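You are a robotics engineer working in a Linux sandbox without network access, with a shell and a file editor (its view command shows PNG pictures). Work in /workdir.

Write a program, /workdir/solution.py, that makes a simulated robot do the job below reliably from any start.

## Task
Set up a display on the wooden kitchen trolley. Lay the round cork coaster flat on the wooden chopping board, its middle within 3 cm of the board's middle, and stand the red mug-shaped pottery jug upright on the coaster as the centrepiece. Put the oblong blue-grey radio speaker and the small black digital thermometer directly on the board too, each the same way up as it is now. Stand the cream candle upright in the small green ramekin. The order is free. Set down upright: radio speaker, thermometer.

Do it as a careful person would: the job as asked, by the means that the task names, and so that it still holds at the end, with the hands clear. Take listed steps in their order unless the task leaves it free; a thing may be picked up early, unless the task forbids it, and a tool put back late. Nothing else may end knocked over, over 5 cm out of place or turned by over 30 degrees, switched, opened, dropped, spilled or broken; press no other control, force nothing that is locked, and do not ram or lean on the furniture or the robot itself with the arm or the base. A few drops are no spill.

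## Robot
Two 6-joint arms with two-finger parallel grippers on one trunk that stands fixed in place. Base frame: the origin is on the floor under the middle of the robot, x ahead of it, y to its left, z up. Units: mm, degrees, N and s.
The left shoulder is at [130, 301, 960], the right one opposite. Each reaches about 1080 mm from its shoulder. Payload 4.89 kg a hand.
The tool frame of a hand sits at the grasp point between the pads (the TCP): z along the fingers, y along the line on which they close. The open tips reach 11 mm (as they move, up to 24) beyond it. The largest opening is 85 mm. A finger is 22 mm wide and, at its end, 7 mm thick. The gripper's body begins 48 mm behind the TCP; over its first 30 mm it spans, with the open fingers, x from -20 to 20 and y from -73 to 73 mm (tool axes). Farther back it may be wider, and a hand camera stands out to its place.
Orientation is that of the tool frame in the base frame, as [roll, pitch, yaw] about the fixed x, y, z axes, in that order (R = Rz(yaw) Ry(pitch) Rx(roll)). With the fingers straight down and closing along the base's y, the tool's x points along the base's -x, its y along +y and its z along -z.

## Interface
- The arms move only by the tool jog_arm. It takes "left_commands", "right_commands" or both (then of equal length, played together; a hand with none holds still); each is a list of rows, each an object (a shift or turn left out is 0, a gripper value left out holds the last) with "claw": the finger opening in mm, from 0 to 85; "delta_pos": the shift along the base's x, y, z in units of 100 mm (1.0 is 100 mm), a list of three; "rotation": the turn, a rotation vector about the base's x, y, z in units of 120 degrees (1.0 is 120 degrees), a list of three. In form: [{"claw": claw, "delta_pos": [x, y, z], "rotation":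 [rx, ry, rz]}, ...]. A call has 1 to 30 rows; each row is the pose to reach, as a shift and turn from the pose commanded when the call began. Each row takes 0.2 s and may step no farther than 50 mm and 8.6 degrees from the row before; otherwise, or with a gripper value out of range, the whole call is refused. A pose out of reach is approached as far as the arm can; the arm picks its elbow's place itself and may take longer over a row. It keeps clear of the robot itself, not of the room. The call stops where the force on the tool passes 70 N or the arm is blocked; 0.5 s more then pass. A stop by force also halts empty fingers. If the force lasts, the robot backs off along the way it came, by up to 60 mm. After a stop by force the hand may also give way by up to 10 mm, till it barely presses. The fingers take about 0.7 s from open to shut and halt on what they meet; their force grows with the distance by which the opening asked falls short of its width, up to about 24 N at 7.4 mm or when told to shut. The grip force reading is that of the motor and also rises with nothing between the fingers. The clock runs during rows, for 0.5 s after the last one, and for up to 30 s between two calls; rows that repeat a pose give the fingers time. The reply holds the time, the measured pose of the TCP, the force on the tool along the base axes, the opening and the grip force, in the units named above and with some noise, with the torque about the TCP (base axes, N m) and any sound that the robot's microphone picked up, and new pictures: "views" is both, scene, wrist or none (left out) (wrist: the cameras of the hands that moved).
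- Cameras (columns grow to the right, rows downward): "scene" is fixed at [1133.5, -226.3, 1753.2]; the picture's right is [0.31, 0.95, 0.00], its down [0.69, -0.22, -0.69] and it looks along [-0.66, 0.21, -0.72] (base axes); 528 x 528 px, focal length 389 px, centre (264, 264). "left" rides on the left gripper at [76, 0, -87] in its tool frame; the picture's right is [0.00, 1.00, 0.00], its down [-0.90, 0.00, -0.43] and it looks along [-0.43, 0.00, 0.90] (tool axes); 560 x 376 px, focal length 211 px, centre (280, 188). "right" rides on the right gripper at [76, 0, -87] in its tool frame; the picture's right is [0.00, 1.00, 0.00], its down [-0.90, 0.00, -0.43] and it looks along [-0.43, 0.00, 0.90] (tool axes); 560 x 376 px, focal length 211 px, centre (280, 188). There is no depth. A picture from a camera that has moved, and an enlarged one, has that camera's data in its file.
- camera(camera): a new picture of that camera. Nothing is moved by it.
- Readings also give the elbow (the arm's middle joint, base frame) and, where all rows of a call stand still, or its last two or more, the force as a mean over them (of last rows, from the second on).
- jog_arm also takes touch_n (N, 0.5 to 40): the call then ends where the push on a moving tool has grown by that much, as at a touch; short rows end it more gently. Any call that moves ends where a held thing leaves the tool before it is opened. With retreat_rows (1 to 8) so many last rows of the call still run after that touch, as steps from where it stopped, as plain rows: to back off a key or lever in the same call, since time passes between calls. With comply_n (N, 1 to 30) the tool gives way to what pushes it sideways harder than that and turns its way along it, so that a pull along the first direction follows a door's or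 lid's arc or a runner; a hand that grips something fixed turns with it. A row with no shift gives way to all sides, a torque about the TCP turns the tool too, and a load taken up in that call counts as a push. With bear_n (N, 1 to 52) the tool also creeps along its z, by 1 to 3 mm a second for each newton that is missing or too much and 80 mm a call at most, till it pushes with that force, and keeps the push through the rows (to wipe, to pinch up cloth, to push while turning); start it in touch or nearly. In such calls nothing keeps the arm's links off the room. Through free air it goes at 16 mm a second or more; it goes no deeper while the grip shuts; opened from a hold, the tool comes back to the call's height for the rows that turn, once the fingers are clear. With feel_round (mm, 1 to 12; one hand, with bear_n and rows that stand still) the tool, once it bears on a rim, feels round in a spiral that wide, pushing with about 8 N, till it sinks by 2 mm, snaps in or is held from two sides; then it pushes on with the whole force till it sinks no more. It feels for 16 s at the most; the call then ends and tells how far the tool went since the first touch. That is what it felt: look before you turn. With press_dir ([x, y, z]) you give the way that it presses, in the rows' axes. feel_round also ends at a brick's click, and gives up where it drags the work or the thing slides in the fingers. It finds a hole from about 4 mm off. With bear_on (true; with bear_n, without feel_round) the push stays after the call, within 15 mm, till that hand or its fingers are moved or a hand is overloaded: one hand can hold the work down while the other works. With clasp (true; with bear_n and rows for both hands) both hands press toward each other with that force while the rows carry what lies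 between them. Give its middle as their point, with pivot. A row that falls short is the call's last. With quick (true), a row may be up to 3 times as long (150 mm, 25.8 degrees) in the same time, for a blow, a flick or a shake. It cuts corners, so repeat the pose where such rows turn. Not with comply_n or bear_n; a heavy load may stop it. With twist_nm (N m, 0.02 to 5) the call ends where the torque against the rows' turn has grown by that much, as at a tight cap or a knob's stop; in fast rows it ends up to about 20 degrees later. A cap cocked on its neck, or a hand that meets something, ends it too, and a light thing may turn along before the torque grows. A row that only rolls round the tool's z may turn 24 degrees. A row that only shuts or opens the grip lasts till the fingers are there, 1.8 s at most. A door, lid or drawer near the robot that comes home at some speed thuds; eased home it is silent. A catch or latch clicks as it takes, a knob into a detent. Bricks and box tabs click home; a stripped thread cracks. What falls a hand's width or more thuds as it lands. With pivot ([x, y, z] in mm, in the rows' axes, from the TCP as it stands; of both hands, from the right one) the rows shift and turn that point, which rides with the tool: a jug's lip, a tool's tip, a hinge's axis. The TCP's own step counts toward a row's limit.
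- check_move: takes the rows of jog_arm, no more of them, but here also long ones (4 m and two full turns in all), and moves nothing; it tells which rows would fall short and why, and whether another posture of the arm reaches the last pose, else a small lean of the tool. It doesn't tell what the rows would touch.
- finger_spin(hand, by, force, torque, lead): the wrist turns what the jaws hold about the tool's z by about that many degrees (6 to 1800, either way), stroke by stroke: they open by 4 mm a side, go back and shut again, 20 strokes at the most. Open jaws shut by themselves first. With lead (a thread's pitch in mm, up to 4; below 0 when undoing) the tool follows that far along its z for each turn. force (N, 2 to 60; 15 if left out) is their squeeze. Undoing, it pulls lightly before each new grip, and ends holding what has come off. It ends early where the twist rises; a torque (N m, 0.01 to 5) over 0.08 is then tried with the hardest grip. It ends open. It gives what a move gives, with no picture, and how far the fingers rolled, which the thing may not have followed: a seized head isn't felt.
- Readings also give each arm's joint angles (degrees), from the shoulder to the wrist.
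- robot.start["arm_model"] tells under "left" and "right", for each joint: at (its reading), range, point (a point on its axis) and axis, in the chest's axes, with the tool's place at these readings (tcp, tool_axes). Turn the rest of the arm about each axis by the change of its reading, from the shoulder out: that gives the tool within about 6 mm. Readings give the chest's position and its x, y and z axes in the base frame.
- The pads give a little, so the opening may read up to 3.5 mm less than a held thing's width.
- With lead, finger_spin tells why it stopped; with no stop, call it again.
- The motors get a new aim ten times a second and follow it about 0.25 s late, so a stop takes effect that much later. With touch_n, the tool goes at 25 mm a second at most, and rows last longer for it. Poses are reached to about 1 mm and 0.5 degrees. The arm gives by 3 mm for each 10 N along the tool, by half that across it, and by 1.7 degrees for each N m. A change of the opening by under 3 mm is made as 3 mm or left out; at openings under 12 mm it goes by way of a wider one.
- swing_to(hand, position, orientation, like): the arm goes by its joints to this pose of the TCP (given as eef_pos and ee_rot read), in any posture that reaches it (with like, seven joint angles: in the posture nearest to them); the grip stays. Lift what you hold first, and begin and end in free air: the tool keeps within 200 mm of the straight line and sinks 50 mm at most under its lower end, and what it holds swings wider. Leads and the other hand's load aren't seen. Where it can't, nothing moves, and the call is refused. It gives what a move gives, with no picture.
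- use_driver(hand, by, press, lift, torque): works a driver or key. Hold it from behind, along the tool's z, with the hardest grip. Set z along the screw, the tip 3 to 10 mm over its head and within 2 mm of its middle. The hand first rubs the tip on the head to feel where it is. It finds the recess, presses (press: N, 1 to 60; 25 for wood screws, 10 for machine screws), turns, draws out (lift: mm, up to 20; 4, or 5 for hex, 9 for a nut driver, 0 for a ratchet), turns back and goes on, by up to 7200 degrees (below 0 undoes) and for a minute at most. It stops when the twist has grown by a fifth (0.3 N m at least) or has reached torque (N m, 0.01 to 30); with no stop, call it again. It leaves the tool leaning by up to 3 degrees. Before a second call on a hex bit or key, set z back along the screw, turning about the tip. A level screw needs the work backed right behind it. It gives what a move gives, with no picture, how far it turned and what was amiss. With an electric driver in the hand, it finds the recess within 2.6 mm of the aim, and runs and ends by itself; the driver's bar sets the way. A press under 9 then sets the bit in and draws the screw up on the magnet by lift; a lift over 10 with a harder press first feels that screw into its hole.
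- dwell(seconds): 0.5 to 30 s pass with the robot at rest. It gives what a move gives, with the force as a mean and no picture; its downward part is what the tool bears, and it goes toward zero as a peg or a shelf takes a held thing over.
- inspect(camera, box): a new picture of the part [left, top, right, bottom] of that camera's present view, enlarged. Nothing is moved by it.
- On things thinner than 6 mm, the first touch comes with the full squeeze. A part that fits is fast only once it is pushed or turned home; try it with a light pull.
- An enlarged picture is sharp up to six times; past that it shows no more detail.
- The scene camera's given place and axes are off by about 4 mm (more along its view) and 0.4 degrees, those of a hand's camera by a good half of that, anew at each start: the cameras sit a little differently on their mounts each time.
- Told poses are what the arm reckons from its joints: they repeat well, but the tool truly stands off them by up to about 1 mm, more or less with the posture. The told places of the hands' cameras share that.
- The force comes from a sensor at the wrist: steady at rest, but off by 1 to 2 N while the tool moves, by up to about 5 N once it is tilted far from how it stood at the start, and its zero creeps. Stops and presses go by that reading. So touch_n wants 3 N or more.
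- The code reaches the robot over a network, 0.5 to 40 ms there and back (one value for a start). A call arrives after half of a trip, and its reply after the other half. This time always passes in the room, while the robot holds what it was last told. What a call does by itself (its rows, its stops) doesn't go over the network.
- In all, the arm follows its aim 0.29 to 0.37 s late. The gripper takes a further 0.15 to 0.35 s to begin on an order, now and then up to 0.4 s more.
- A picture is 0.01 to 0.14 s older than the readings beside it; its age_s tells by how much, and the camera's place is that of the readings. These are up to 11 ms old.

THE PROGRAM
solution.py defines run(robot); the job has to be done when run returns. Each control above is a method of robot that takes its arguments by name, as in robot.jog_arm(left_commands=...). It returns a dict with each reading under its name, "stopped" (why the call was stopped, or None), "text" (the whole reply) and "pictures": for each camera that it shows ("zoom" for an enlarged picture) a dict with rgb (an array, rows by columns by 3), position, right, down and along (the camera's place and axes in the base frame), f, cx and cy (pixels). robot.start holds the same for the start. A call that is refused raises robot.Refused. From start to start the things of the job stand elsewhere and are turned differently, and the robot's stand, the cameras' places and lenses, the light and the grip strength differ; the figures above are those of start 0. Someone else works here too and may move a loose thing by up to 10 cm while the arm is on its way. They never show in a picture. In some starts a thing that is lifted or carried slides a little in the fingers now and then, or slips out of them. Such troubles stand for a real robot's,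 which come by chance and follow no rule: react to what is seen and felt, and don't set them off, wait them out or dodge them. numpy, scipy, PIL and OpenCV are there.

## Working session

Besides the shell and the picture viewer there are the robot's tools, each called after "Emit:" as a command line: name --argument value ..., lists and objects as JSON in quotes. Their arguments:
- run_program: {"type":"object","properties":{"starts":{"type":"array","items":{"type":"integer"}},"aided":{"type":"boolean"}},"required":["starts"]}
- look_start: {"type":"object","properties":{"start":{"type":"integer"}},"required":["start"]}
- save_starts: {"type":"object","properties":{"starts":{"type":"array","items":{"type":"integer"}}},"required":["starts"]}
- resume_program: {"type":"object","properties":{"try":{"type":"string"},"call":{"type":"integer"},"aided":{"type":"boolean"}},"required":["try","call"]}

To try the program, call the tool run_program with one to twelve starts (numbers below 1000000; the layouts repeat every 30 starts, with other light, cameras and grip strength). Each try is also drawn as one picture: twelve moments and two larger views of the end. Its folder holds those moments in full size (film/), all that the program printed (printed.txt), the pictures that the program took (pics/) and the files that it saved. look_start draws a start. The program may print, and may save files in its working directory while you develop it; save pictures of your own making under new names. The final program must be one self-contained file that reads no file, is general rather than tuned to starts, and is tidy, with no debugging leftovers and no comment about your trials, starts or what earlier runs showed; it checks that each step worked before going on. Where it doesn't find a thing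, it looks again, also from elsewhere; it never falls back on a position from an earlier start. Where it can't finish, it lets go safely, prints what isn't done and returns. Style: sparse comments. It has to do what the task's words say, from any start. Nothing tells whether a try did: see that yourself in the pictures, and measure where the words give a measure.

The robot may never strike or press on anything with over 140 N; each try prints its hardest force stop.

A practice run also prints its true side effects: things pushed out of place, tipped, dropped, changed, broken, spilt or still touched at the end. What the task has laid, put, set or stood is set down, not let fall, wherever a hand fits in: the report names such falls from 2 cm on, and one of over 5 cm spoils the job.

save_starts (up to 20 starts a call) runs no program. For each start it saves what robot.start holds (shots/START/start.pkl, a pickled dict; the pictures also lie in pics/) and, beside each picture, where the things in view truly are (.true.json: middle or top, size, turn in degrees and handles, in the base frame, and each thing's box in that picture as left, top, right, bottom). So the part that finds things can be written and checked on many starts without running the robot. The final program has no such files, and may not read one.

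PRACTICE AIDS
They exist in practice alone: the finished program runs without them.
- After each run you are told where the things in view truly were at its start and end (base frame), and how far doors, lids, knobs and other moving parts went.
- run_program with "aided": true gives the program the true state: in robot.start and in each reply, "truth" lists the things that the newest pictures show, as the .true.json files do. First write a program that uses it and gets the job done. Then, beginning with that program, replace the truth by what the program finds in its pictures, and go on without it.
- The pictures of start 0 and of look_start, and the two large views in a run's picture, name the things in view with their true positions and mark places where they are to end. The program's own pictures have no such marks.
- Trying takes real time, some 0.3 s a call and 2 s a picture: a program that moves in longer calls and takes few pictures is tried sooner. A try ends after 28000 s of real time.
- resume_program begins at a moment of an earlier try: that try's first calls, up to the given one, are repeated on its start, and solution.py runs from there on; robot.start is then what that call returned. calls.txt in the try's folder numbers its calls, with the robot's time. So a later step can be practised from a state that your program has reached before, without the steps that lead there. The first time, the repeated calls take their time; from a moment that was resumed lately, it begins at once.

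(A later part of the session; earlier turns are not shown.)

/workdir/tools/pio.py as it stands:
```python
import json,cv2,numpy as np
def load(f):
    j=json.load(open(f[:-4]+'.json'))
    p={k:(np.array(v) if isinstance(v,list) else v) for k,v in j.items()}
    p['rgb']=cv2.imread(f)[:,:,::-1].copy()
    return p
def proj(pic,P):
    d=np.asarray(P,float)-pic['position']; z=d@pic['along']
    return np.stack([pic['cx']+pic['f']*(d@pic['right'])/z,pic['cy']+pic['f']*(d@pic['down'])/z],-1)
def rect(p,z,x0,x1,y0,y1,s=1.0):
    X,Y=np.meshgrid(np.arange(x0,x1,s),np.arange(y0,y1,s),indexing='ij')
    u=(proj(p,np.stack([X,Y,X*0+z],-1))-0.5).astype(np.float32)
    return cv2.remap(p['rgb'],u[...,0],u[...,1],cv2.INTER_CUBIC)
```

Emit:
run_program --starts '[31,32,33,34,39,43,46,49,52,54,55,56]' --aided true

```text
start 31: the program ran to its end; ended at 32 s after 22 calls; force stops 0; side effects: none; picture: runs/008_start31/film.png
truly, at the start (base frame, mm): cork coaster middle [765.0, 150.0, 902.0], turned 0.0 degrees; chopping board middle [496.0, 202.0, 909.0], turned -174.0 degrees; pottery jug middle [770.0, 321.0, 950.0], turned 90.0 degrees; radio speaker middle [420.0, 545.0, 931.0], turned 0.0 degrees; room thermometer middle [329.0, 404.0, 927.0], turned 153.0 degrees; candle middle [417.0, 450.0, 950.0], turned -33.0 degrees; ramekin middle [583.0, 437.0, 922.0], turned -31.0 degrees; cocoa sachet middle [685.0, 511.0, 971.0], turned -69.0 degrees; cocoa sachet middle [698.0, 540.0, 974.0], turned -159.0 degrees; cocoa sachet middle [714.0, 498.0, 974.0], turned 21.0 degrees; cocoa sachet middle [727.0, 527.0, 971.0], turned 111.0 degrees; sachet tin middle [706.0, 519.0, 957.0], turned -2.0 degrees; onion middle [713.0, 427.0, 932.0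], turned 0.0 degrees; wooden spoon middle [864.0, 500.0, 1043.0], turned -180.0 degrees; nylon spoon middle [885.0, 535.0, 1039.0], turned 120.0 degrees; wooden turner middle [885.0, 465.0, 1042.0], turned -126.0 degrees
truly, at the end (base frame, mm): cork coaster middle [765.0, 150.0, 902.0], turned 0.0 degrees; chopping board middle [496.0, 202.0, 909.0], turned -174.0 degrees; pottery jug middle [770.0, 321.0, 950.0], turned 90.0 degrees; radio speaker middle [420.0, 545.0, 931.0], turned 0.0 degrees; room thermometer middle [329.0, 404.0, 927.0], turned 153.0 degrees; candle middle [417.0, 450.0, 950.0], turned -33.0 degrees; ramekin middle [583.0, 437.0, 922.0], turned -31.0 degrees; onion middle [713.0, 427.0, 932.0], turned 0.0 degrees; white wine bottle middle [962.0, 385.0, 1050.0], turned 25.0 degrees; wooden turner middle [885.0, 465.0, 1042.0], turned -126.0 degrees; kitchen trolley drawer middle [540.0, 259.0, 804.0], slid to 0.0 (shut 0.0, open 280.0); wooden spoon middle [926.0, 464.0, 1043.0], turned -60.0 degrees; cocoa sachet middle [714.0, 498.0, 974.0], turned 21.0 degrees; wooden spoon middle [864.0, 500.0, 1043.0], turned -180.0 degrees; cocoa sachet middle [685.0, 511.0, 971.0], turned -69.0 degrees; cocoa sachet middle [727.0, 527.0, 971.0], turned 111.0 degrees
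truly, parts that move: kitchen trolley drawer slides from 0 (shut) to 280 (open) mm: 0 at the start, 0 to 0 on the way, 0 at the end

start 32: the program ran to its end; ended at 30 s after 22 calls; force stops 0; side effects: none; picture: runs/008_start32/film.png
truly, at the start (base frame, mm): cork coaster middle [765.0, 150.0, 902.0], turned 0.0 degrees; chopping board middle [509.0, 256.0, 909.0], turned -2.0 degrees; pottery jug middle [770.0, 321.0, 950.0], turned 90.0 degrees; radio speaker middle [349.0, 508.0, 931.0], turned 50.0 degrees; room thermometer middle [277.0, 313.0, 927.0], turned 89.0 degrees; candle middle [502.0, 463.0, 950.0], turned -97.0 degrees; ramekin middle [590.0, 490.0, 922.0], turned 0.0 degrees; cocoa sachet middle [685.0, 511.0, 971.0], turned -69.0 degrees; cocoa sachet middle [698.0, 540.0, 974.0], turned -159.0 degrees; cocoa sachet middle [714.0, 498.0, 974.0], turned 21.0 degrees; sachet tin middle [706.0, 519.0, 957.0], turned -2.0 degrees; cocoa sachet middle [727.0, 527.0, 971.0], turned 111.0 degrees; onion middle [713.0, 427.0, 932.0], turned 0.0 degrees
truly, at the end (base frame, mm): cork coaster middle [765.0, 150.0, 902.0], turned 0.0 degrees; chopping board middle [509.0, 256.0, 909.0], turned -2.0 degrees; pottery jug middle [770.0, 321.0, 950.0], turned 90.0 degrees; radio speaker middle [349.0, 508.0, 931.0], turned 50.0 degrees; room thermometer middle [277.0, 313.0, 927.0], turned 89.0 degrees; candle middle [502.0, 463.0, 950.0], turned -97.0 degrees; ramekin middle [590.0, 490.0, 922.0], turned 0.0 degrees; onion middle [713.0, 427.0, 932.0], turned 0.0 degrees; white wine bottle middle [962.0, 385.0, 1050.0], turned 25.0 degrees; wooden turner middle [885.0, 465.0, 1042.0], turned -126.0 degrees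; kitchen trolley drawer middle [540.0, 259.0, 804.0], slid to 0.0 (shut 0.0, open 280.0); wooden spoon middle [926.0, 464.0, 1043.0], turned -60.0 degrees; cocoa sachet middle [714.0, 498.0, 974.0], turned 21.0 degrees; wooden spoon middle [864.0, 500.0, 1043.0], turned -180.0 degrees; cocoa sachet middle [685.0, 511.0, 971.0], turned -69.0 degrees; cocoa sachet middle [727.0, 527.0, 971.0], turned 111.0 degrees
truly, parts that move: kitchen trolley drawer slides from 0 (shut) to 280 (open) mm: 0 at the start, 0 to 0 on the way, 0 at the end

start 33: the program ran to its end; ended at 36 s after 22 calls; force stops 0; side effects: none; picture: runs/008_start33/film.png
truly, at the start (base frame, mm): cork coaster middle [815.0, 100.0, 902.0], turned 0.0 degrees; chopping board middle [559.0, 206.0, 909.0], turned -2.0 degrees; pottery jug middle [820.0, 271.0, 950.0], turned 90.0 degrees; radio speaker middle [470.0, 495.0, 931.0], turned 0.0 degrees; room thermometer middle [459.0, 413.0, 927.0], turned 103.0 degrees; candle middle [520.0, 400.0, 950.0], turned 0.0 degrees; ramekin middle [630.0, 464.0, 922.0], turned 71.0 degrees
truly, at the end (base frame, mm): cork coaster middle [815.0, 100.0, 902.0], turned 0.0 degrees; chopping board middle [559.0, 206.0, 909.0], turned -2.0 degrees; pottery jug middle [820.0, 271.0, 950.0], turned 90.0 degrees; radio speaker middle [470.0, 495.0, 931.0], turned 0.0 degrees; room thermometer middle [459.0, 413.0, 927.0], turned 103.0 degrees; candle middle [520.0, 400.0, 950.0], turned 0.0 degrees; ramekin middle [630.0, 464.0, 922.0], turned 71.0 degrees; onion middle [763.0, 377.0, 932.0], turned 0.0 degrees; white wine bottle middle [1012.0, 335.0, 1050.0], turned 25.0 degrees; kitchen trolley drawer middle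 [590.0, 209.0, 804.0], slid to 0.0 (shut 0.0, open 280.0); cocoa sachet middle [764.0, 448.0, 974.0], turned 21.0 degrees; cocoa sachet middle [735.0, 461.0, 971.0], turned -69.0 degrees; cocoa sachet middle [777.0, 477.0, 971.0], turned 111.0 degrees; sachet tin middle [756.0, 469.0, 957.0], turned -2.0 degrees; utensil crock middle [955.0, 450.0, 972.0], turned 0.0 degrees; cocoa sachet middle [748.0, 490.0, 974.0], turned -159.0 degrees
truly, parts that move: kitchen trolley drawer slides from 0 (shut) to 280 (open) mm: 0 at the start, 0 to 0 on the way, 0 at the end

start 34: the program ran to its end; ended at 31 s after 22 calls; force stops 0; side effects: none; picture: runs/008_start34/film.png
truly, at the start (base frame, mm): cork coaster middle [815.0, 150.0, 902.0], turned 0.0 degrees; chopping board middle [523.0, 237.0, 909.0], turned 179.0 degrees; pottery jug middle [811.0, 291.0, 950.0], turned 69.0 degrees; radio speaker middle [470.0, 545.0, 931.0], turned 0.0 degrees; room thermometer middle [433.0, 483.0, 927.0], turned -179.0 degrees; candle middle [505.0, 426.0, 950.0], turned -9.0 degrees; ramekin middle [655.0, 464.0, 922.0], turned 176.0 degrees; cocoa sachet middle [735.0, 511.0, 971.0], turned -69.0 degrees; cocoa sachet middle [748.0, 540.0, 974.0], turned -159.0 degrees; cocoa sachet middle [764.0, 498.0, 974.0], turned 21.0 degrees; sachet tin middle [756.0, 519.0, 957.0], turned -2.0 degrees; cocoa sachet middle [777.0, 527.0, 971.0], turned 111.0 degrees; onion middle [763.0, 427.0, 932.0], turned 0.0 degrees
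truly, at the end (base frame, mm): cork coaster middle [815.0, 150.0, 902.0], turned 0.0 degrees; chopping board middle [523.0, 237.0, 909.0], turned 179.0 degrees; pottery jug middle [811.0, 291.0, 950.0], turned 69.0 degrees; radio speaker middle [470.0, 545.0, 931.0], turned 0.0 degrees; room thermometer middle [433.0, 483.0, 927.0], turned -179.0 degrees; candle middle [505.0, 426.0, 950.0], turned -9.0 degrees; ramekin middle [655.0, 464.0, 922.0], turned 176.0 degrees; onion middle [763.0, 427.0, 932.0], turned 0.0 degrees; white wine bottle middle [1012.0, 385.0, 1050.0], turned 25.0 degrees; wooden turner middle [935.0, 465.0, 1042.0], turned -126.0 degrees; kitchen trolley drawer middle [590.0, 259.0, 804.0], slid to 0.0 (shut 0.0, open 280.0); cocoa sachet middle [764.0, 498.0, 974.0], turned 21.0 degrees; wooden spoon middle [914.0, 500.0, 1043.0], turned -180.0 degrees; cocoa sachet middle [735.0, 511.0, 971.0], turned -69.0 degrees; cocoa sachet middle [777.0, 527.0, 971.0], turned 111.0 degrees; sachet tin middle [756.0, 519.0, 957.0], turned -2.0 degrees
truly, parts that move: kitchen trolley drawer slides from 0 (shut) to 280 (open) mm: 0 at the start, 0 to 0 on the way, 0 at the end

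start 39: the program ran to its end; ended at 34 s after 22 calls; force stops 0; side effects: none; picture: runs/008_start39/film.png
truly, at the start (base frame, mm): cork coaster middle [792.0, 106.0, 902.0], turned -104.0 degrees; chopping board middle [492.0, 156.0, 909.0], turned 175.0 degrees; pottery jug middle [820.0, 271.0, 950.0], turned 90.0 degrees; radio speaker middle [470.0, 495.0, 931.0], turned 0.0 degrees; room thermometer middle [341.0, 438.0, 927.0], turned -101.0 degrees; candle middle [463.0, 404.0, 950.0], turned 104.0 degrees; ramekin middle [618.0, 424.0, 922.0], turned 171.0 degrees; cocoa sachet middle [735.0, 461.0, 971.0], turned -69.0 degrees; cocoa sachet middle [748.0, 490.0, 974.0], turned -159.0 degrees; cocoa sachet middle [764.0, 448.0, 974.0], turned 21.0 degrees; sachet tin middle [756.0, 469.0, 957.0], turned -2.0 degrees; cocoa sachet middle [777.0, 477.0, 971.0], turned 111.0 degrees; onion middle [763.0, 377.0, 932.0], turned 0.0 degrees; wooden spoon middle [914.0, 450.0, 1043.0], turned -180.0 degrees
truly, at the end (base frame, mm): cork coaster middle [792.0, 106.0, 902.0], turned -104.0 degrees; chopping board middle [492.0, 156.0, 909.0], turned 175.0 degrees; pottery jug middle [820.0, 271.0, 950.0], turned 90.0 degrees; radio speaker middle [470.0, 495.0, 931.0], turned 0.0 degrees; room thermometer middle [341.0, 438.0, 927.0], turned -101.0 degrees; candle middle [463.0, 404.0, 950.0], turned 104.0 degrees; ramekin middle [618.0, 424.0, 922.0], turned 171.0 degrees; onion middle [763.0, 377.0, 932.0], turned 0.0 degrees; white wine bottle middle [1012.0, 335.0, 1050.0], turned 25.0 degrees; wooden turner middle [935.0, 415.0, 1042.0], turned -126.0 degrees; kitchen trolley drawer middle [590.0, 209.0, 804.0],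 slid to 0.0 (shut 0.0, open 280.0); cocoa sachet middle [764.0, 448.0, 974.0], turned 21.0 degrees; wooden spoon middle [976.0, 414.0, 1043.0], turned -60.0 degrees; wooden spoon middle [914.0, 450.0, 1043.0], turned -180.0 degrees; cocoa sachet middle [735.0, 461.0, 971.0], turned -69.0 degrees; sachet tin middle [756.0, 469.0, 957.0], turned -2.0 degrees
truly, parts that move: kitchen trolley drawer slides from 0 (shut) to 280 (open) mm: 0 at the start, 0 to 0 on the way, 0 at the end

start 43: the program ran to its end; ended at 36 s after 22 calls; force stops 0; side effects: none; picture: runs/008_start43/film.png
truly, at the start (base frame, mm): cork coaster middle [815.0, 100.0, 902.0], turned 0.0 degrees; chopping board middle [495.0, 187.0, 909.0], turned 10.0 degrees; pottery jug middle [820.0, 271.0, 950.0], turned 90.0 degrees; radio speaker middle [470.0, 495.0, 931.0], turned 0.0 degrees; room thermometer middle [351.0, 498.0, 927.0], turned 84.0 degrees; candle middle [489.0, 417.0, 950.0], turned 3.0 degrees; ramekin middle [634.0, 473.0, 922.0], turned -20.0 degrees; cocoa sachet middle [735.0, 461.0, 971.0], turned -69.0 degrees; cocoa sachet middle [748.0, 490.0, 974.0], turned -159.0 degrees; cocoa sachet middle [764.0, 448.0, 974.0], turned 21.0 degrees; cocoa sachet middle [777.0, 477.0, 971.0], turned 111.0 degrees; sachet tin middle [756.0, 469.0, 957.0], turned -2.0 degrees
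truly, at the end (base frame, mm): cork coaster middle [815.0, 100.0, 902.0], turned 0.0 degrees; chopping board middle [495.0, 187.0, 909.0], turned 10.0 degrees; pottery jug middle [820.0, 271.0, 950.0], turned 90.0 degrees; radio speaker middle [470.0, 495.0, 931.0], turned 0.0 degrees; room thermometer middle [351.0, 498.0, 927.0], turned 84.0 degrees; candle middle [489.0, 417.0, 950.0], turned 3.0 degrees; ramekin middle [634.0, 473.0, 922.0], turned -20.0 degrees; onion middle [763.0, 377.0, 932.0], turned 0.0 degrees; white wine bottle middle [1012.0, 335.0, 1050.0], turned 25.0 degrees; wooden turner middle [935.0, 415.0, 1042.0], turned -126.0 degrees; kitchen trolley drawer middle [590.0, 209.0, 804.0], slid to 0.0 (shut 0.0, open 280.0); wooden spoon middle [976.0, 414.0, 1043.0], turned -60.0 degrees; cocoa sachet middle [764.0, 448.0, 974.0], turned 21.0 degrees; wooden spoon middle [914.0, 450.0, 1043.0], turned -180.0 degrees; cocoa sachet middle [735.0, 461.0, 971.0], turned -69.0 degrees; cocoa sachet middle [777.0, 477.0, 971.0], turned 111.0 degrees
truly, parts that move: kitchen trolley drawer slides from 0 (shut) to 280 (open) mm: 0 at the start, 0 to 0 on the way, 0 at the end

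start 46: the program ran to its end; ended at 32 s after 22 calls; force stops 0; side effects: none; picture: runs/008_start46/film.png
truly, at the start (base frame, mm): cork coaster middle [815.0, 150.0, 902.0], turned 0.0 degrees; chopping board middle [559.0, 256.0, 909.0], turned -2.0 degrees; pottery jug middle [820.0, 321.0, 950.0], turned 90.0 degrees; radio speaker middle [409.0, 546.0, 931.0], turned 6.0 degrees; room thermometer middle [551.0, 454.0, 927.0], turned 169.0 degrees; candle middle [464.0, 454.0, 950.0], turned 117.0 degrees; ramekin middle [642.0, 471.0, 922.0], turned -4.0 degrees
truly, at the end (base frame, mm): cork coaster middle [815.0, 150.0, 902.0], turned 0.0 degrees; chopping board middle [559.0, 256.0, 909.0], turned -2.0 degrees; pottery jug middle [820.0, 321.0, 950.0], turned 90.0 degrees; radio speaker middle [409.0, 546.0, 931.0], turned 6.0 degrees; room thermometer middle [551.0, 454.0, 927.0], turned 169.0 degrees; candle middle [464.0, 454.0, 950.0], turned 117.0 degrees; ramekin middle [642.0, 471.0, 922.0], turned -4.0 degrees; onion middle [763.0, 427.0, 932.0], turned 0.0 degrees; white wine bottle middle [1012.0, 385.0, 1050.0], turned 25.0 degrees; wooden turner middle [935.0, 465.0, 1042.0], turned -126.0 degrees; kitchen trolley drawer middle [590.0, 259.0, 804.0], slid to 0.0 (shut 0.0, open 280.0); cocoa sachet middle [764.0, 498.0, 974.0], turned 21.0 degrees; cocoa sachet middle [735.0, 511.0, 971.0], turned -69.0 degrees; cocoa sachet middle [777.0, 527.0, 971.0], turned 111.0 degrees; utensil crock middle [955.0, 500.0, 972.0], turned 0.0 degrees; sachet tin middle [756.0, 519.0, 957.0], turned -2.0 degrees
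truly, parts that move: kitchen trolley drawer slides from 0 (shut) to 280 (open) mm: 0 at the start, 0 to 0 on the way, 0 at the end

start 49: the program ran to its end; ended at 42 s after 24 calls; force stops 0; side effects: none; picture: runs/008_start49/film.png
truly, at the start (base frame, mm): cork coaster middle [789.0, 79.0, 902.0], turned 56.0 degrees; chopping board middle [483.0, 195.0, 909.0], turned -4.0 degrees; pottery jug middle [820.0, 271.0, 950.0], turned 90.0 degrees; radio speaker middle [470.0, 495.0, 931.0], turned 0.0 degrees; room thermometer middle [344.0, 482.0, 927.0], turned -74.0 degrees; candle middle [450.0, 415.0, 950.0], turned 115.0 degrees; ramekin middle [633.0, 491.0, 922.0], turned 2.0 degrees; cocoa sachet middle [735.0, 461.0, 971.0], turned -69.0 degrees; cocoa sachet middle [748.0, 490.0, 974.0], turned -159.0 degrees; cocoa sachet middle [764.0, 448.0, 974.0], turned 21.0 degrees; cocoa sachet middle [777.0, 477.0, 971.0], turned 111.0 degrees; sachet tin middle [756.0, 469.0, 957.0], turned -2.0 degrees; onion middle [763.0, 377.0, 932.0], turned 0.0 degrees; wooden spoon middle [914.0, 450.0, 1043.0], turned -180.0 degrees; nylon spoon middle [935.0, 485.0, 1039.0], turned 120.0 degrees; wooden turner middle [935.0, 415.0, 1042.0], turned -126.0 degrees
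truly, at the end (base frame, mm): cork coaster middle [789.0, 79.0, 902.0], turned 56.0 degrees; chopping board middle [483.0, 195.0, 909.0], turned -4.0 degrees; pottery jug middle [820.0, 271.0, 950.0], turned 90.0 degrees; radio speaker middle [470.0, 495.0, 931.0], turned 0.0 degrees; room thermometer middle [344.0, 482.0, 927.0], turned -74.0 degrees; candle middle [450.0, 415.0, 950.0], turned 115.0 degrees; ramekin middle [633.0, 491.0, 922.0], turned 2.0 degrees; onion middle [763.0, 377.0, 932.0], turned 0.0 degrees; white wine bottle middle [1012.0, 335.0, 1050.0], turned 25.0 degrees; kitchen trolley drawer middle [590.0, 209.0, 804.0], slid to 0.0 (shut 0.0, open 280.0); wooden turner middle [935.0, 415.0, 1042.0], turned -126.0 degrees; cocoa sachet middle [764.0, 448.0, 974.0], turned 21.0 degrees; wooden spoon middle [976.0, 414.0, 1043.0], turned -60.0 degrees; wooden spoon middle [914.0, 450.0, 1043.0], turned -180.0 degrees; cocoa sachet middle [735.0, 461.0, 971.0], turned -69.0 degrees; sachet tin middle [756.0, 469.0, 957.0], turned -2.0 degrees
truly, parts that move: kitchen trolley drawer slides from 0 (shut) to 280 (open) mm: 0 at the start, 0 to 0 on the way, 0 at the end

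start 52: the program ran to its end; ended at 32 s after 22 calls; force stops 0; side effects: none; picture: runs/008_start52/film.png
truly, at the start (base frame, mm): cork coaster middle [815.0, 100.0, 902.0], turned 0.0 degrees; chopping board middle [526.0, 151.0, 909.0], turned -4.0 degrees; pottery jug middle [828.0, 229.0, 950.0], turned 87.0 degrees; radio speaker middle [470.0, 495.0, 931.0], turned 0.0 degrees; room thermometer middle [387.0, 337.0, 927.0], turned 21.0 degrees; candle middle [497.0, 402.0, 950.0], turned 111.0 degrees; ramekin middle [629.0, 443.0, 922.0], turned -105.0 degrees; cocoa sachet middle [735.0, 461.0, 971.0], turned -69.0 degrees; cocoa sachet middle [748.0, 490.0, 974.0], turned -159.0 degrees; cocoa sachet middle [764.0, 448.0, 974.0], turned 21.0 degrees; sachet tin middle [756.0, 469.0, 957.0], turned -2.0 degrees; cocoa sachet middle [777.0, 477.0, 971.0], turned 111.0 degrees; onion middle [763.0, 377.0, 932.0], turned 0.0 degrees; kitchen trolley drawer middle [590.0, 209.0, 804.0], slid to 0.0 (shut 0.0, open 280.0)
truly, at the end (base frame, mm): cork coaster middle [815.0, 100.0, 902.0], turned 0.0 degrees; chopping board middle [526.0, 151.0, 909.0], turned -4.0 degrees; pottery jug middle [828.0, 229.0, 950.0], turned 87.0 degrees; radio speaker middle [470.0, 495.0, 931.0], turned 0.0 degrees; room thermometer middle [387.0, 337.0, 927.0], turned 21.0 degrees; candle middle [497.0, 402.0, 950.0], turned 111.0 degrees; ramekin middle [629.0, 443.0, 922.0], turned -105.0 degrees; onion middle [763.0, 377.0, 932.0], turned 0.0 degrees; white wine bottle middle [1012.0, 335.0, 1050.0], turned 25.0 degrees; kitchen trolley drawer middle [590.0, 209.0, 804.0], slid to 0.0 (shut 0.0, open 280.0); cocoa sachet middle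 [764.0, 448.0, 974.0], turned 21.0 degrees; cocoa sachet middle [735.0, 461.0, 971.0], turned -69.0 degrees; cocoa sachet middle [777.0, 477.0, 971.0], turned 111.0 degrees; sachet tin middle [756.0, 469.0, 957.0], turned -2.0 degrees; utensil crock middle [955.0, 450.0, 972.0], turned 0.0 degrees; cocoa sachet middle [748.0, 490.0, 974.0], turned -159.0 degrees
truly, parts that move: kitchen trolley drawer slides from 0 (shut) to 280 (open) mm: 0 at the start, 0 to 0 on the way, 0 at the end

start 54: the program ran to its end; ended at 33 s after 22 calls; force stops 0; side effects: none; picture: runs/008_start54/film.png
truly, at the start (base frame, mm): cork coaster middle [815.0, 100.0, 902.0], turned 0.0 degrees; chopping board middle [490.0, 168.0, 909.0], turned 6.0 degrees; pottery jug middle [820.0, 271.0, 950.0], turned 90.0 degrees; radio speaker middle [463.0, 478.0, 931.0], turned 175.0 degrees; room thermometer middle [415.0, 382.0, 927.0], turned -169.0 degrees; candle middle [490.0, 396.0, 950.0], turned 163.0 degrees; ramekin middle [644.0, 388.0, 922.0], turned 0.0 degrees; cocoa sachet middle [735.0, 461.0, 971.0], turned -69.0 degrees; cocoa sachet middle [748.0, 490.0, 974.0], turned -159.0 degrees
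truly, at the end (base frame, mm): cork coaster middle [815.0, 100.0, 902.0], turned 0.0 degrees; chopping board middle [490.0, 168.0, 909.0], turned 6.0 degrees; pottery jug middle [820.0, 271.0, 950.0], turned 90.0 degrees; radio speaker middle [463.0, 478.0, 931.0], turned 175.0 degrees; room thermometer middle [415.0, 382.0, 927.0], turned -169.0 degrees; candle middle [490.0, 396.0, 950.0], turned 163.0 degrees; ramekin middle [644.0, 388.0, 922.0], turned 0.0 degrees; onion middle [763.0, 377.0, 932.0], turned 0.0 degrees; white wine bottle middle [1012.0, 335.0, 1050.0], turned 25.0 degrees; kitchen trolley drawer middle [590.0, 209.0, 804.0], slid to 0.0 (shut 0.0, open 280.0); cocoa sachet middle [764.0, 448.0, 974.0], turned 21.0 degrees; cocoa sachet middle [735.0, 461.0, 971.0], turned -69.0 degrees; cocoa sachet middle [777.0, 477.0, 971.0], turned 111.0 degrees; utensil crock middle [955.0, 450.0, 972.0], turned 0.0 degrees; sachet tin middle [756.0, 469.0, 957.0], turned -2.0 degrees; cocoa sachet middle [748.0, 490.0, 974.0], turned -159.0 degrees
truly, parts that move: kitchen trolley drawer slides from 0 (shut) to 280 (open) mm: 0 at the start, 0 to 0 on the way, 0 at the end

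start 55: the program ran to its end; ended at 30 s after 22 calls; force stops 0; side effects: none; picture: runs/008_start55/film.png
truly, at the start (base frame, mm): cork coaster middle [815.0, 150.0, 902.0], turned 0.0 degrees; chopping board middle [559.0, 256.0, 909.0], turned -2.0 degrees; pottery jug middle [820.0, 321.0, 950.0], turned 90.0 degrees; radio speaker middle [403.0, 556.0, 931.0], turned 177.0 degrees; room thermometer middle [478.0, 483.0, 927.0], turned 3.0 degrees; candle middle [552.0, 475.0, 950.0], turned -90.0 degrees; ramekin middle [640.0, 490.0, 922.0], turned 0.0 degrees
truly, at the end (base frame, mm): cork coaster middle [815.0, 150.0, 902.0], turned 0.0 degrees; chopping board middle [559.0, 256.0, 909.0], turned -2.0 degrees; pottery jug middle [820.0, 321.0, 950.0], turned 90.0 degrees; radio speaker middle [403.0, 556.0, 931.0], turned 177.0 degrees; room thermometer middle [478.0, 483.0, 927.0], turned 3.0 degrees; candle middle [552.0, 475.0, 950.0], turned -90.0 degrees; ramekin middle [640.0, 490.0, 922.0], turned 0.0 degrees; onion middle [763.0, 427.0, 932.0], turned 0.0 degrees; white wine bottle middle [1012.0, 385.0, 1050.0], turned 25.0 degrees; wooden turner middle [935.0, 465.0, 1042.0], turned -126.0 degrees; kitchen trolley drawer middle [590.0, 259.0, 804.0], slid to 0.0 (shut 0.0, open 280.0); cocoa sachet middle [764.0, 498.0, 974.0], turned 21.0 degrees; wooden spoon middle [914.0, 500.0, 1043.0], turned -180.0 degrees; cocoa sachet middle [735.0, 511.0, 971.0], turned -69.0 degrees; cocoa sachet middle [777.0, 527.0, 971.0], turned 111.0 degrees; utensil crock middle [955.0, 500.0, 972.0], turned 0.0 degrees
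truly, parts that move: kitchen trolley drawer slides from 0 (shut) to 280 (open) mm: 0 at the start, 0 to 0 on the way, 0 at the end

start 56: the program ran to its end; ended at 34 s after 22 calls; force stops 0; side effects: none; picture: runs/008_start56/film.png
truly, at the start (base frame, mm): cork coaster middle [765.0, 150.0, 902.0], turned 0.0 degrees; chopping board middle [509.0, 256.0, 909.0], turned -2.0 degrees; pottery jug middle [770.0, 321.0, 950.0], turned 90.0 degrees; radio speaker middle [420.0, 545.0, 931.0], turned 0.0 degrees; room thermometer middle [294.0, 455.0, 927.0], turned -45.0 degrees; candle middle [402.0, 465.0, 950.0], turned 68.0 degrees; ramekin middle [582.0, 532.0, 922.0], turned 17.0 degrees; cocoa sachet middle [698.0, 540.0, 974.0], turned -159.0 degrees; cocoa sachet middle [685.0, 511.0, 971.0], turned -69.0 degrees; cocoa sachet middle [714.0, 498.0, 974.0], turned 21.0 degrees; cocoa sachet middle [727.0, 527.0, 971.0], turned 111.0 degrees; sachet tin middle [706.0, 519.0, 957.0], turned -2.0 degrees; wooden spoon middle [864.0, 500.0, 1043.0], turned -180.0 degrees; onion middle [713.0, 427.0, 932.0], turned 0.0 degrees; nylon spoon middle [885.0, 535.0, 1039.0], turned 120.0 degrees; wooden turner middle [885.0, 465.0, 1042.0], turned -126.0 degrees
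truly, at the end (base frame, mm): cork coaster middle [765.0, 150.0, 902.0], turned 0.0 degrees; chopping board middle [509.0, 256.0, 909.0], turned -2.0 degrees; pottery jug middle [770.0, 321.0, 950.0], turned 90.0 degrees; radio speaker middle [420.0, 545.0, 931.0], turned 0.0 degrees; room thermometer middle [294.0, 455.0, 927.0], turned -45.0 degrees; candle middle [402.0, 465.0, 950.0], turned 68.0 degrees; ramekin middle [582.0, 532.0, 922.0], turned 17.0 degrees; onion middle [713.0, 427.0, 932.0], turned 0.0 degrees; white wine bottle middle [962.0, 385.0, 1050.0], turned 25.0 degrees; wooden turner middle [885.0, 465.0, 1042.0], turned -126.0 degrees; kitchen trolley drawer middle [540.0, 259.0, 804.0], slid to 0.0 (shut 0.0, open 280.0); wooden spoon middle [926.0, 464.0, 1043.0], turned -60.0 degrees; cocoa sachet middle [714.0, 498.0, 974.0], turned 21.0 degrees; wooden spoon middle [864.0, 500.0, 1043.0], turned -180.0 degrees; cocoa sachet middle [685.0, 511.0, 971.0], turned -69.0 degrees; cocoa sachet middle [727.0, 527.0, 971.0], turned 111.0 degrees
truly, parts that move: kitchen trolley drawer slides from 0 (shut) to 280 (open) mm: 0 at the start, 0 to 0 on the way, 0 at the end
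```

```bash
cd /workdir
python3 - <<'E'
import glob,cv2,numpy as np
fs=sorted(glob.glob('runs/008_*/v00*.png'))
ims=[cv2.resize(cv2.imread(f),(420,282),interpolation=cv2.INTER_AREA) for f in fs]
cv2.imwrite('out/a.png',np.vstack([np.hstack(ims[i:i+4]) for i in range(0,12,4)]))
ds=sorted(glob.glob('runs/008_*'))[:12:2]
rows=[]
for d in ds:
    rows.append(np.hstack([cv2.resize(cv2.imread(f),(280,188),interpolation=cv2.INTER_AREA) for f in sorted(glob.glob(d+'/v0[4-9]*.png'))]))
cv2.imwrite('out/b.png',np.vstack(rows))
E
```

```text
(no output)
```

View /workdir/out/a.png

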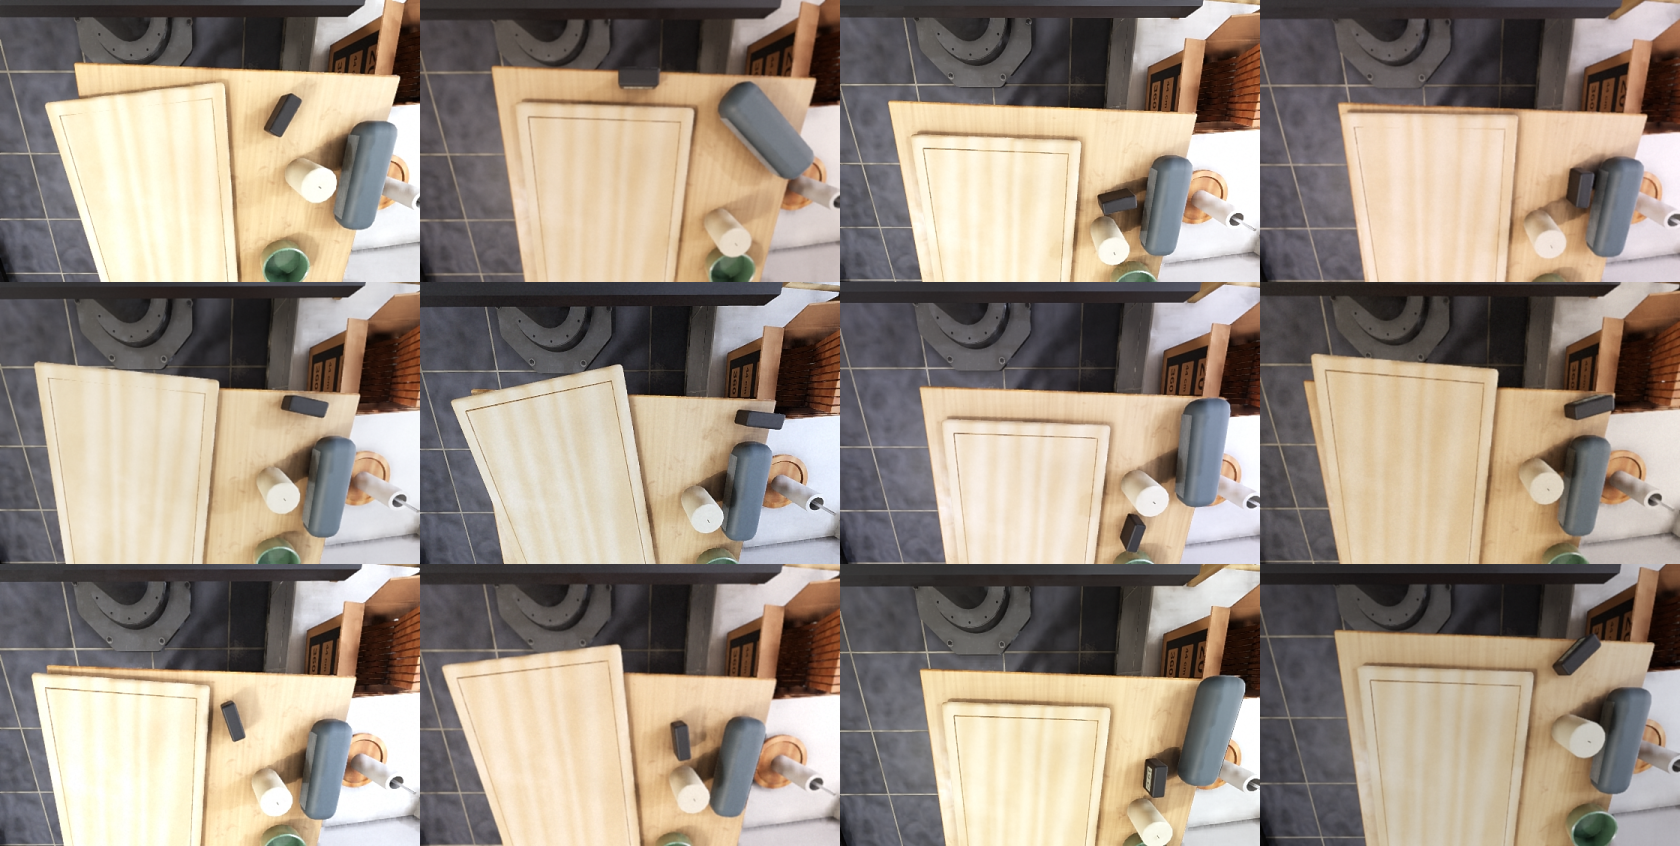

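View /workdir/out/b.png

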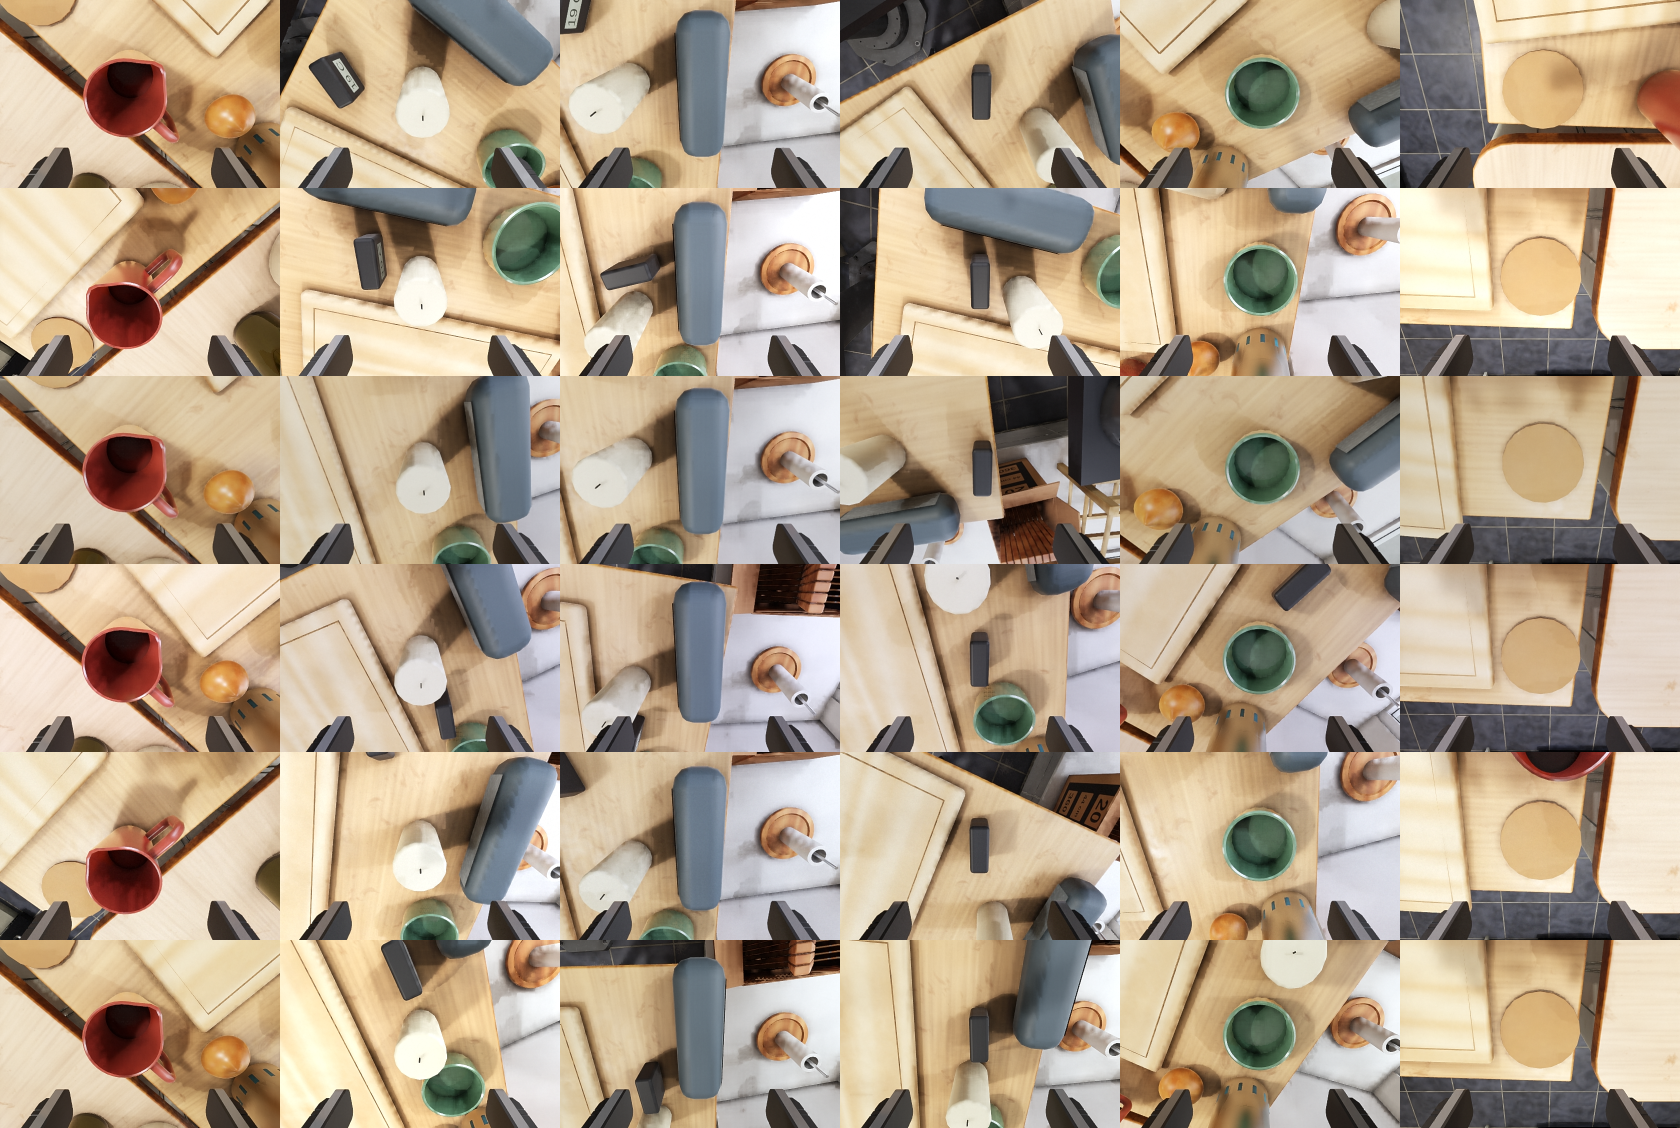

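```bash
cd /workdir/tools; cat > data.py <<'E'
import glob,json,cv2,numpy as np
from pio import load
KEY={'jug':'pottery jug','candle':'candle','speaker':'radio speaker','thermometer':'room thermometer','ramekin':'ramekin','coaster':'cork coaster','board':'chopping board','tin':'sachet tin','onion':'onion'}
def run(d):
    P={};T={}
    for f in sorted(glob.glob(d+'/v*.png')):
        j=json.load(open(f[:-4]+'.json')); p={k:np.array(j[k]) for k in('position','right','down','along')}; p.update({k:j[k] for k in('f','cx','cy')})
        p['rgb']=cv2.imread(f)[:,:,::-1].copy(); p['tcp']=j['tcp']; p['rot']=j['rot']
        P[f.split('_')[-1][:-4]]=p
        for t in j['truth'] or []:
            for k,n in KEY.items():
                if t['name']==n: T[k]=t
    return P,T
DIRS=sorted(glob.glob('/workdir/runs/008_*'))
E
python3 - <<'E'
from data import *
from pio import *
np.set_printoptions(precision=2,suppress=True,linewidth=150)
# profiles across board edges in board frame (default layout) 
P,T=run(DIRS[2]); b=T['board']; c=np.array(b['centre']); a=np.radians(b['yaw']); e=np.array([[np.cos(a),np.sin(a),0],[-np.sin(a),np.cos(a),0]])
for tag in ('s2','s3'):
  p=P[tag]; g=p['rgb'].astype(np.float32).mean(2)
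  for ax,h in((0,200),(1,137)):
    for s in(1,-1):
        o=np.arange(h-30,h-5,.25); t=np.linspace(-80,80,40)
        X=c+[0,0,9]+s*o[:,None,None]*e[ax]+t[None,:,None]*e[1-ax]
        u=(proj(p,X)-.5).astype(np.float32); pr=cv2.remap(g,u[...,0],u[...,1],1).mean(1)
        print(tag,ax,s,o[np.argmin(pr)],round(np.median(pr)-pr.min()),end=' | ')
  print()
# colour stats
from collections import defaultdict
S=defaultdict(list)
for d in DIRS:
    P,T=run(d)
    for tag,p in P.items():
        im=cv2.blur(p['rgb'],(3,3)).astype(np.float32)
        hsv=cv2.cvtColor(im/255,cv2.COLOR_RGB2HSV)
        m=(hsv[...,0]>18)&(hsv[...,0]<58)&(hsv[...,1]>.12)&(hsv[...,1]<.55)&(hsv[...,2]>.5)
        w=np.median(im[m],0); S['wood'].append(w)
        for k,t in T.items():
            c=np.array(t['centre']); c[2]=t['foot_top_z'][1]
            a=np.radians(t['yaw'])
            if k=='jug': c[:2]-=22*np.array([np.cos(a),np.sin(a)])
            r={'board':100,'coaster':30,'thermometer':5,'ramekin':25,'jug':22,'speaker':15}.get(k,15)
            X=c+np.c_[np.random.uniform(-r,r,(30,2)),np.zeros(30)]
            u=proj(p,X).astype(int)
            if (u>0).all() and (u<[560,320]).all():
                S[k]+=list(im[u[:,1],u[:,0]]/w*[215,188,145])
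print('wood',np.percentile(S.pop('wood'),[0,10,50,90,100],axis=0).round())
for k,v in S.items():
    v=np.array(v,np.float32); hsv=cv2.cvtColor(v[None]/255,cv2.COLOR_RGB2HSV)[0]
    hsv[:,0]=(hsv[:,0]+40)%360-40
    print(k,*[np.percentile(hsv[:,i],[2,15,50,85,98]) for i in range(3)])
E
```

```text
s2 0 1 183.25 6 | s2 0 -1 176.25 65 | s2 1 1 117.5 78 | s2 1 -1 116.0 44 | 
s3 0 1 181.0 7 | s3 0 -1 179.0 69 | s3 1 1 113.5 66 | s3 1 -1 107.0 0 | 
wood [[172. 135.  95.]
 [196. 169. 132.]
 [218. 193. 157.]
 [243. 219. 183.]
 [252. 229. 192.]]
speaker [121.12 181.14 200.16 205.81 209.57] [0.04 0.06 0.14 0.17 0.2 ] [0.42 0.45 0.48 0.52 0.57]
thermometer [-23.25   8.25  24.36 248.83 309.86] [0.02 0.03 0.06 0.09 0.14] [0.19 0.24 0.26 0.3  0.36]
candle [37.8  39.97 43.12 49.31 62.08] [0.06 0.1  0.12 0.16 0.19] [0.75 0.85 0.87 0.89 0.91]
coaster [31.27 34.12 35.15 36.21 37.95] [0.38 0.43 0.47 0.49 0.53] [0.68 0.78 0.8  0.82 0.84]
ramekin [ 96.1  103.65 115.46 134.55 144.12] [0.2  0.22 0.27 0.34 0.41] [0.13 0.25 0.34 0.4  0.45]
onion [27.45 29.13 31.63 34.31 36.43] [0.46 0.55 0.66 0.71 0.76] [0.35 0.68 0.76 0.8  0.83]
tin [-37.93 -29.93  26.63 302.84 318.67] [0.32 0.42 0.59 0.71 0.79] [0.11 0.14 0.22 0.69 0.86]
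jug [1.79 3.01 4.2  5.61 7.54] [0.78 0.82 0.87 0.92 0.95] [0.07 0.14 0.26 0.4  0.46]
board [36.49 37.15 37.93 38.94 40.13] [0.22 0.24 0.28 0.32 0.34] [0.83 0.85 0.86 0.87 0.88]
```

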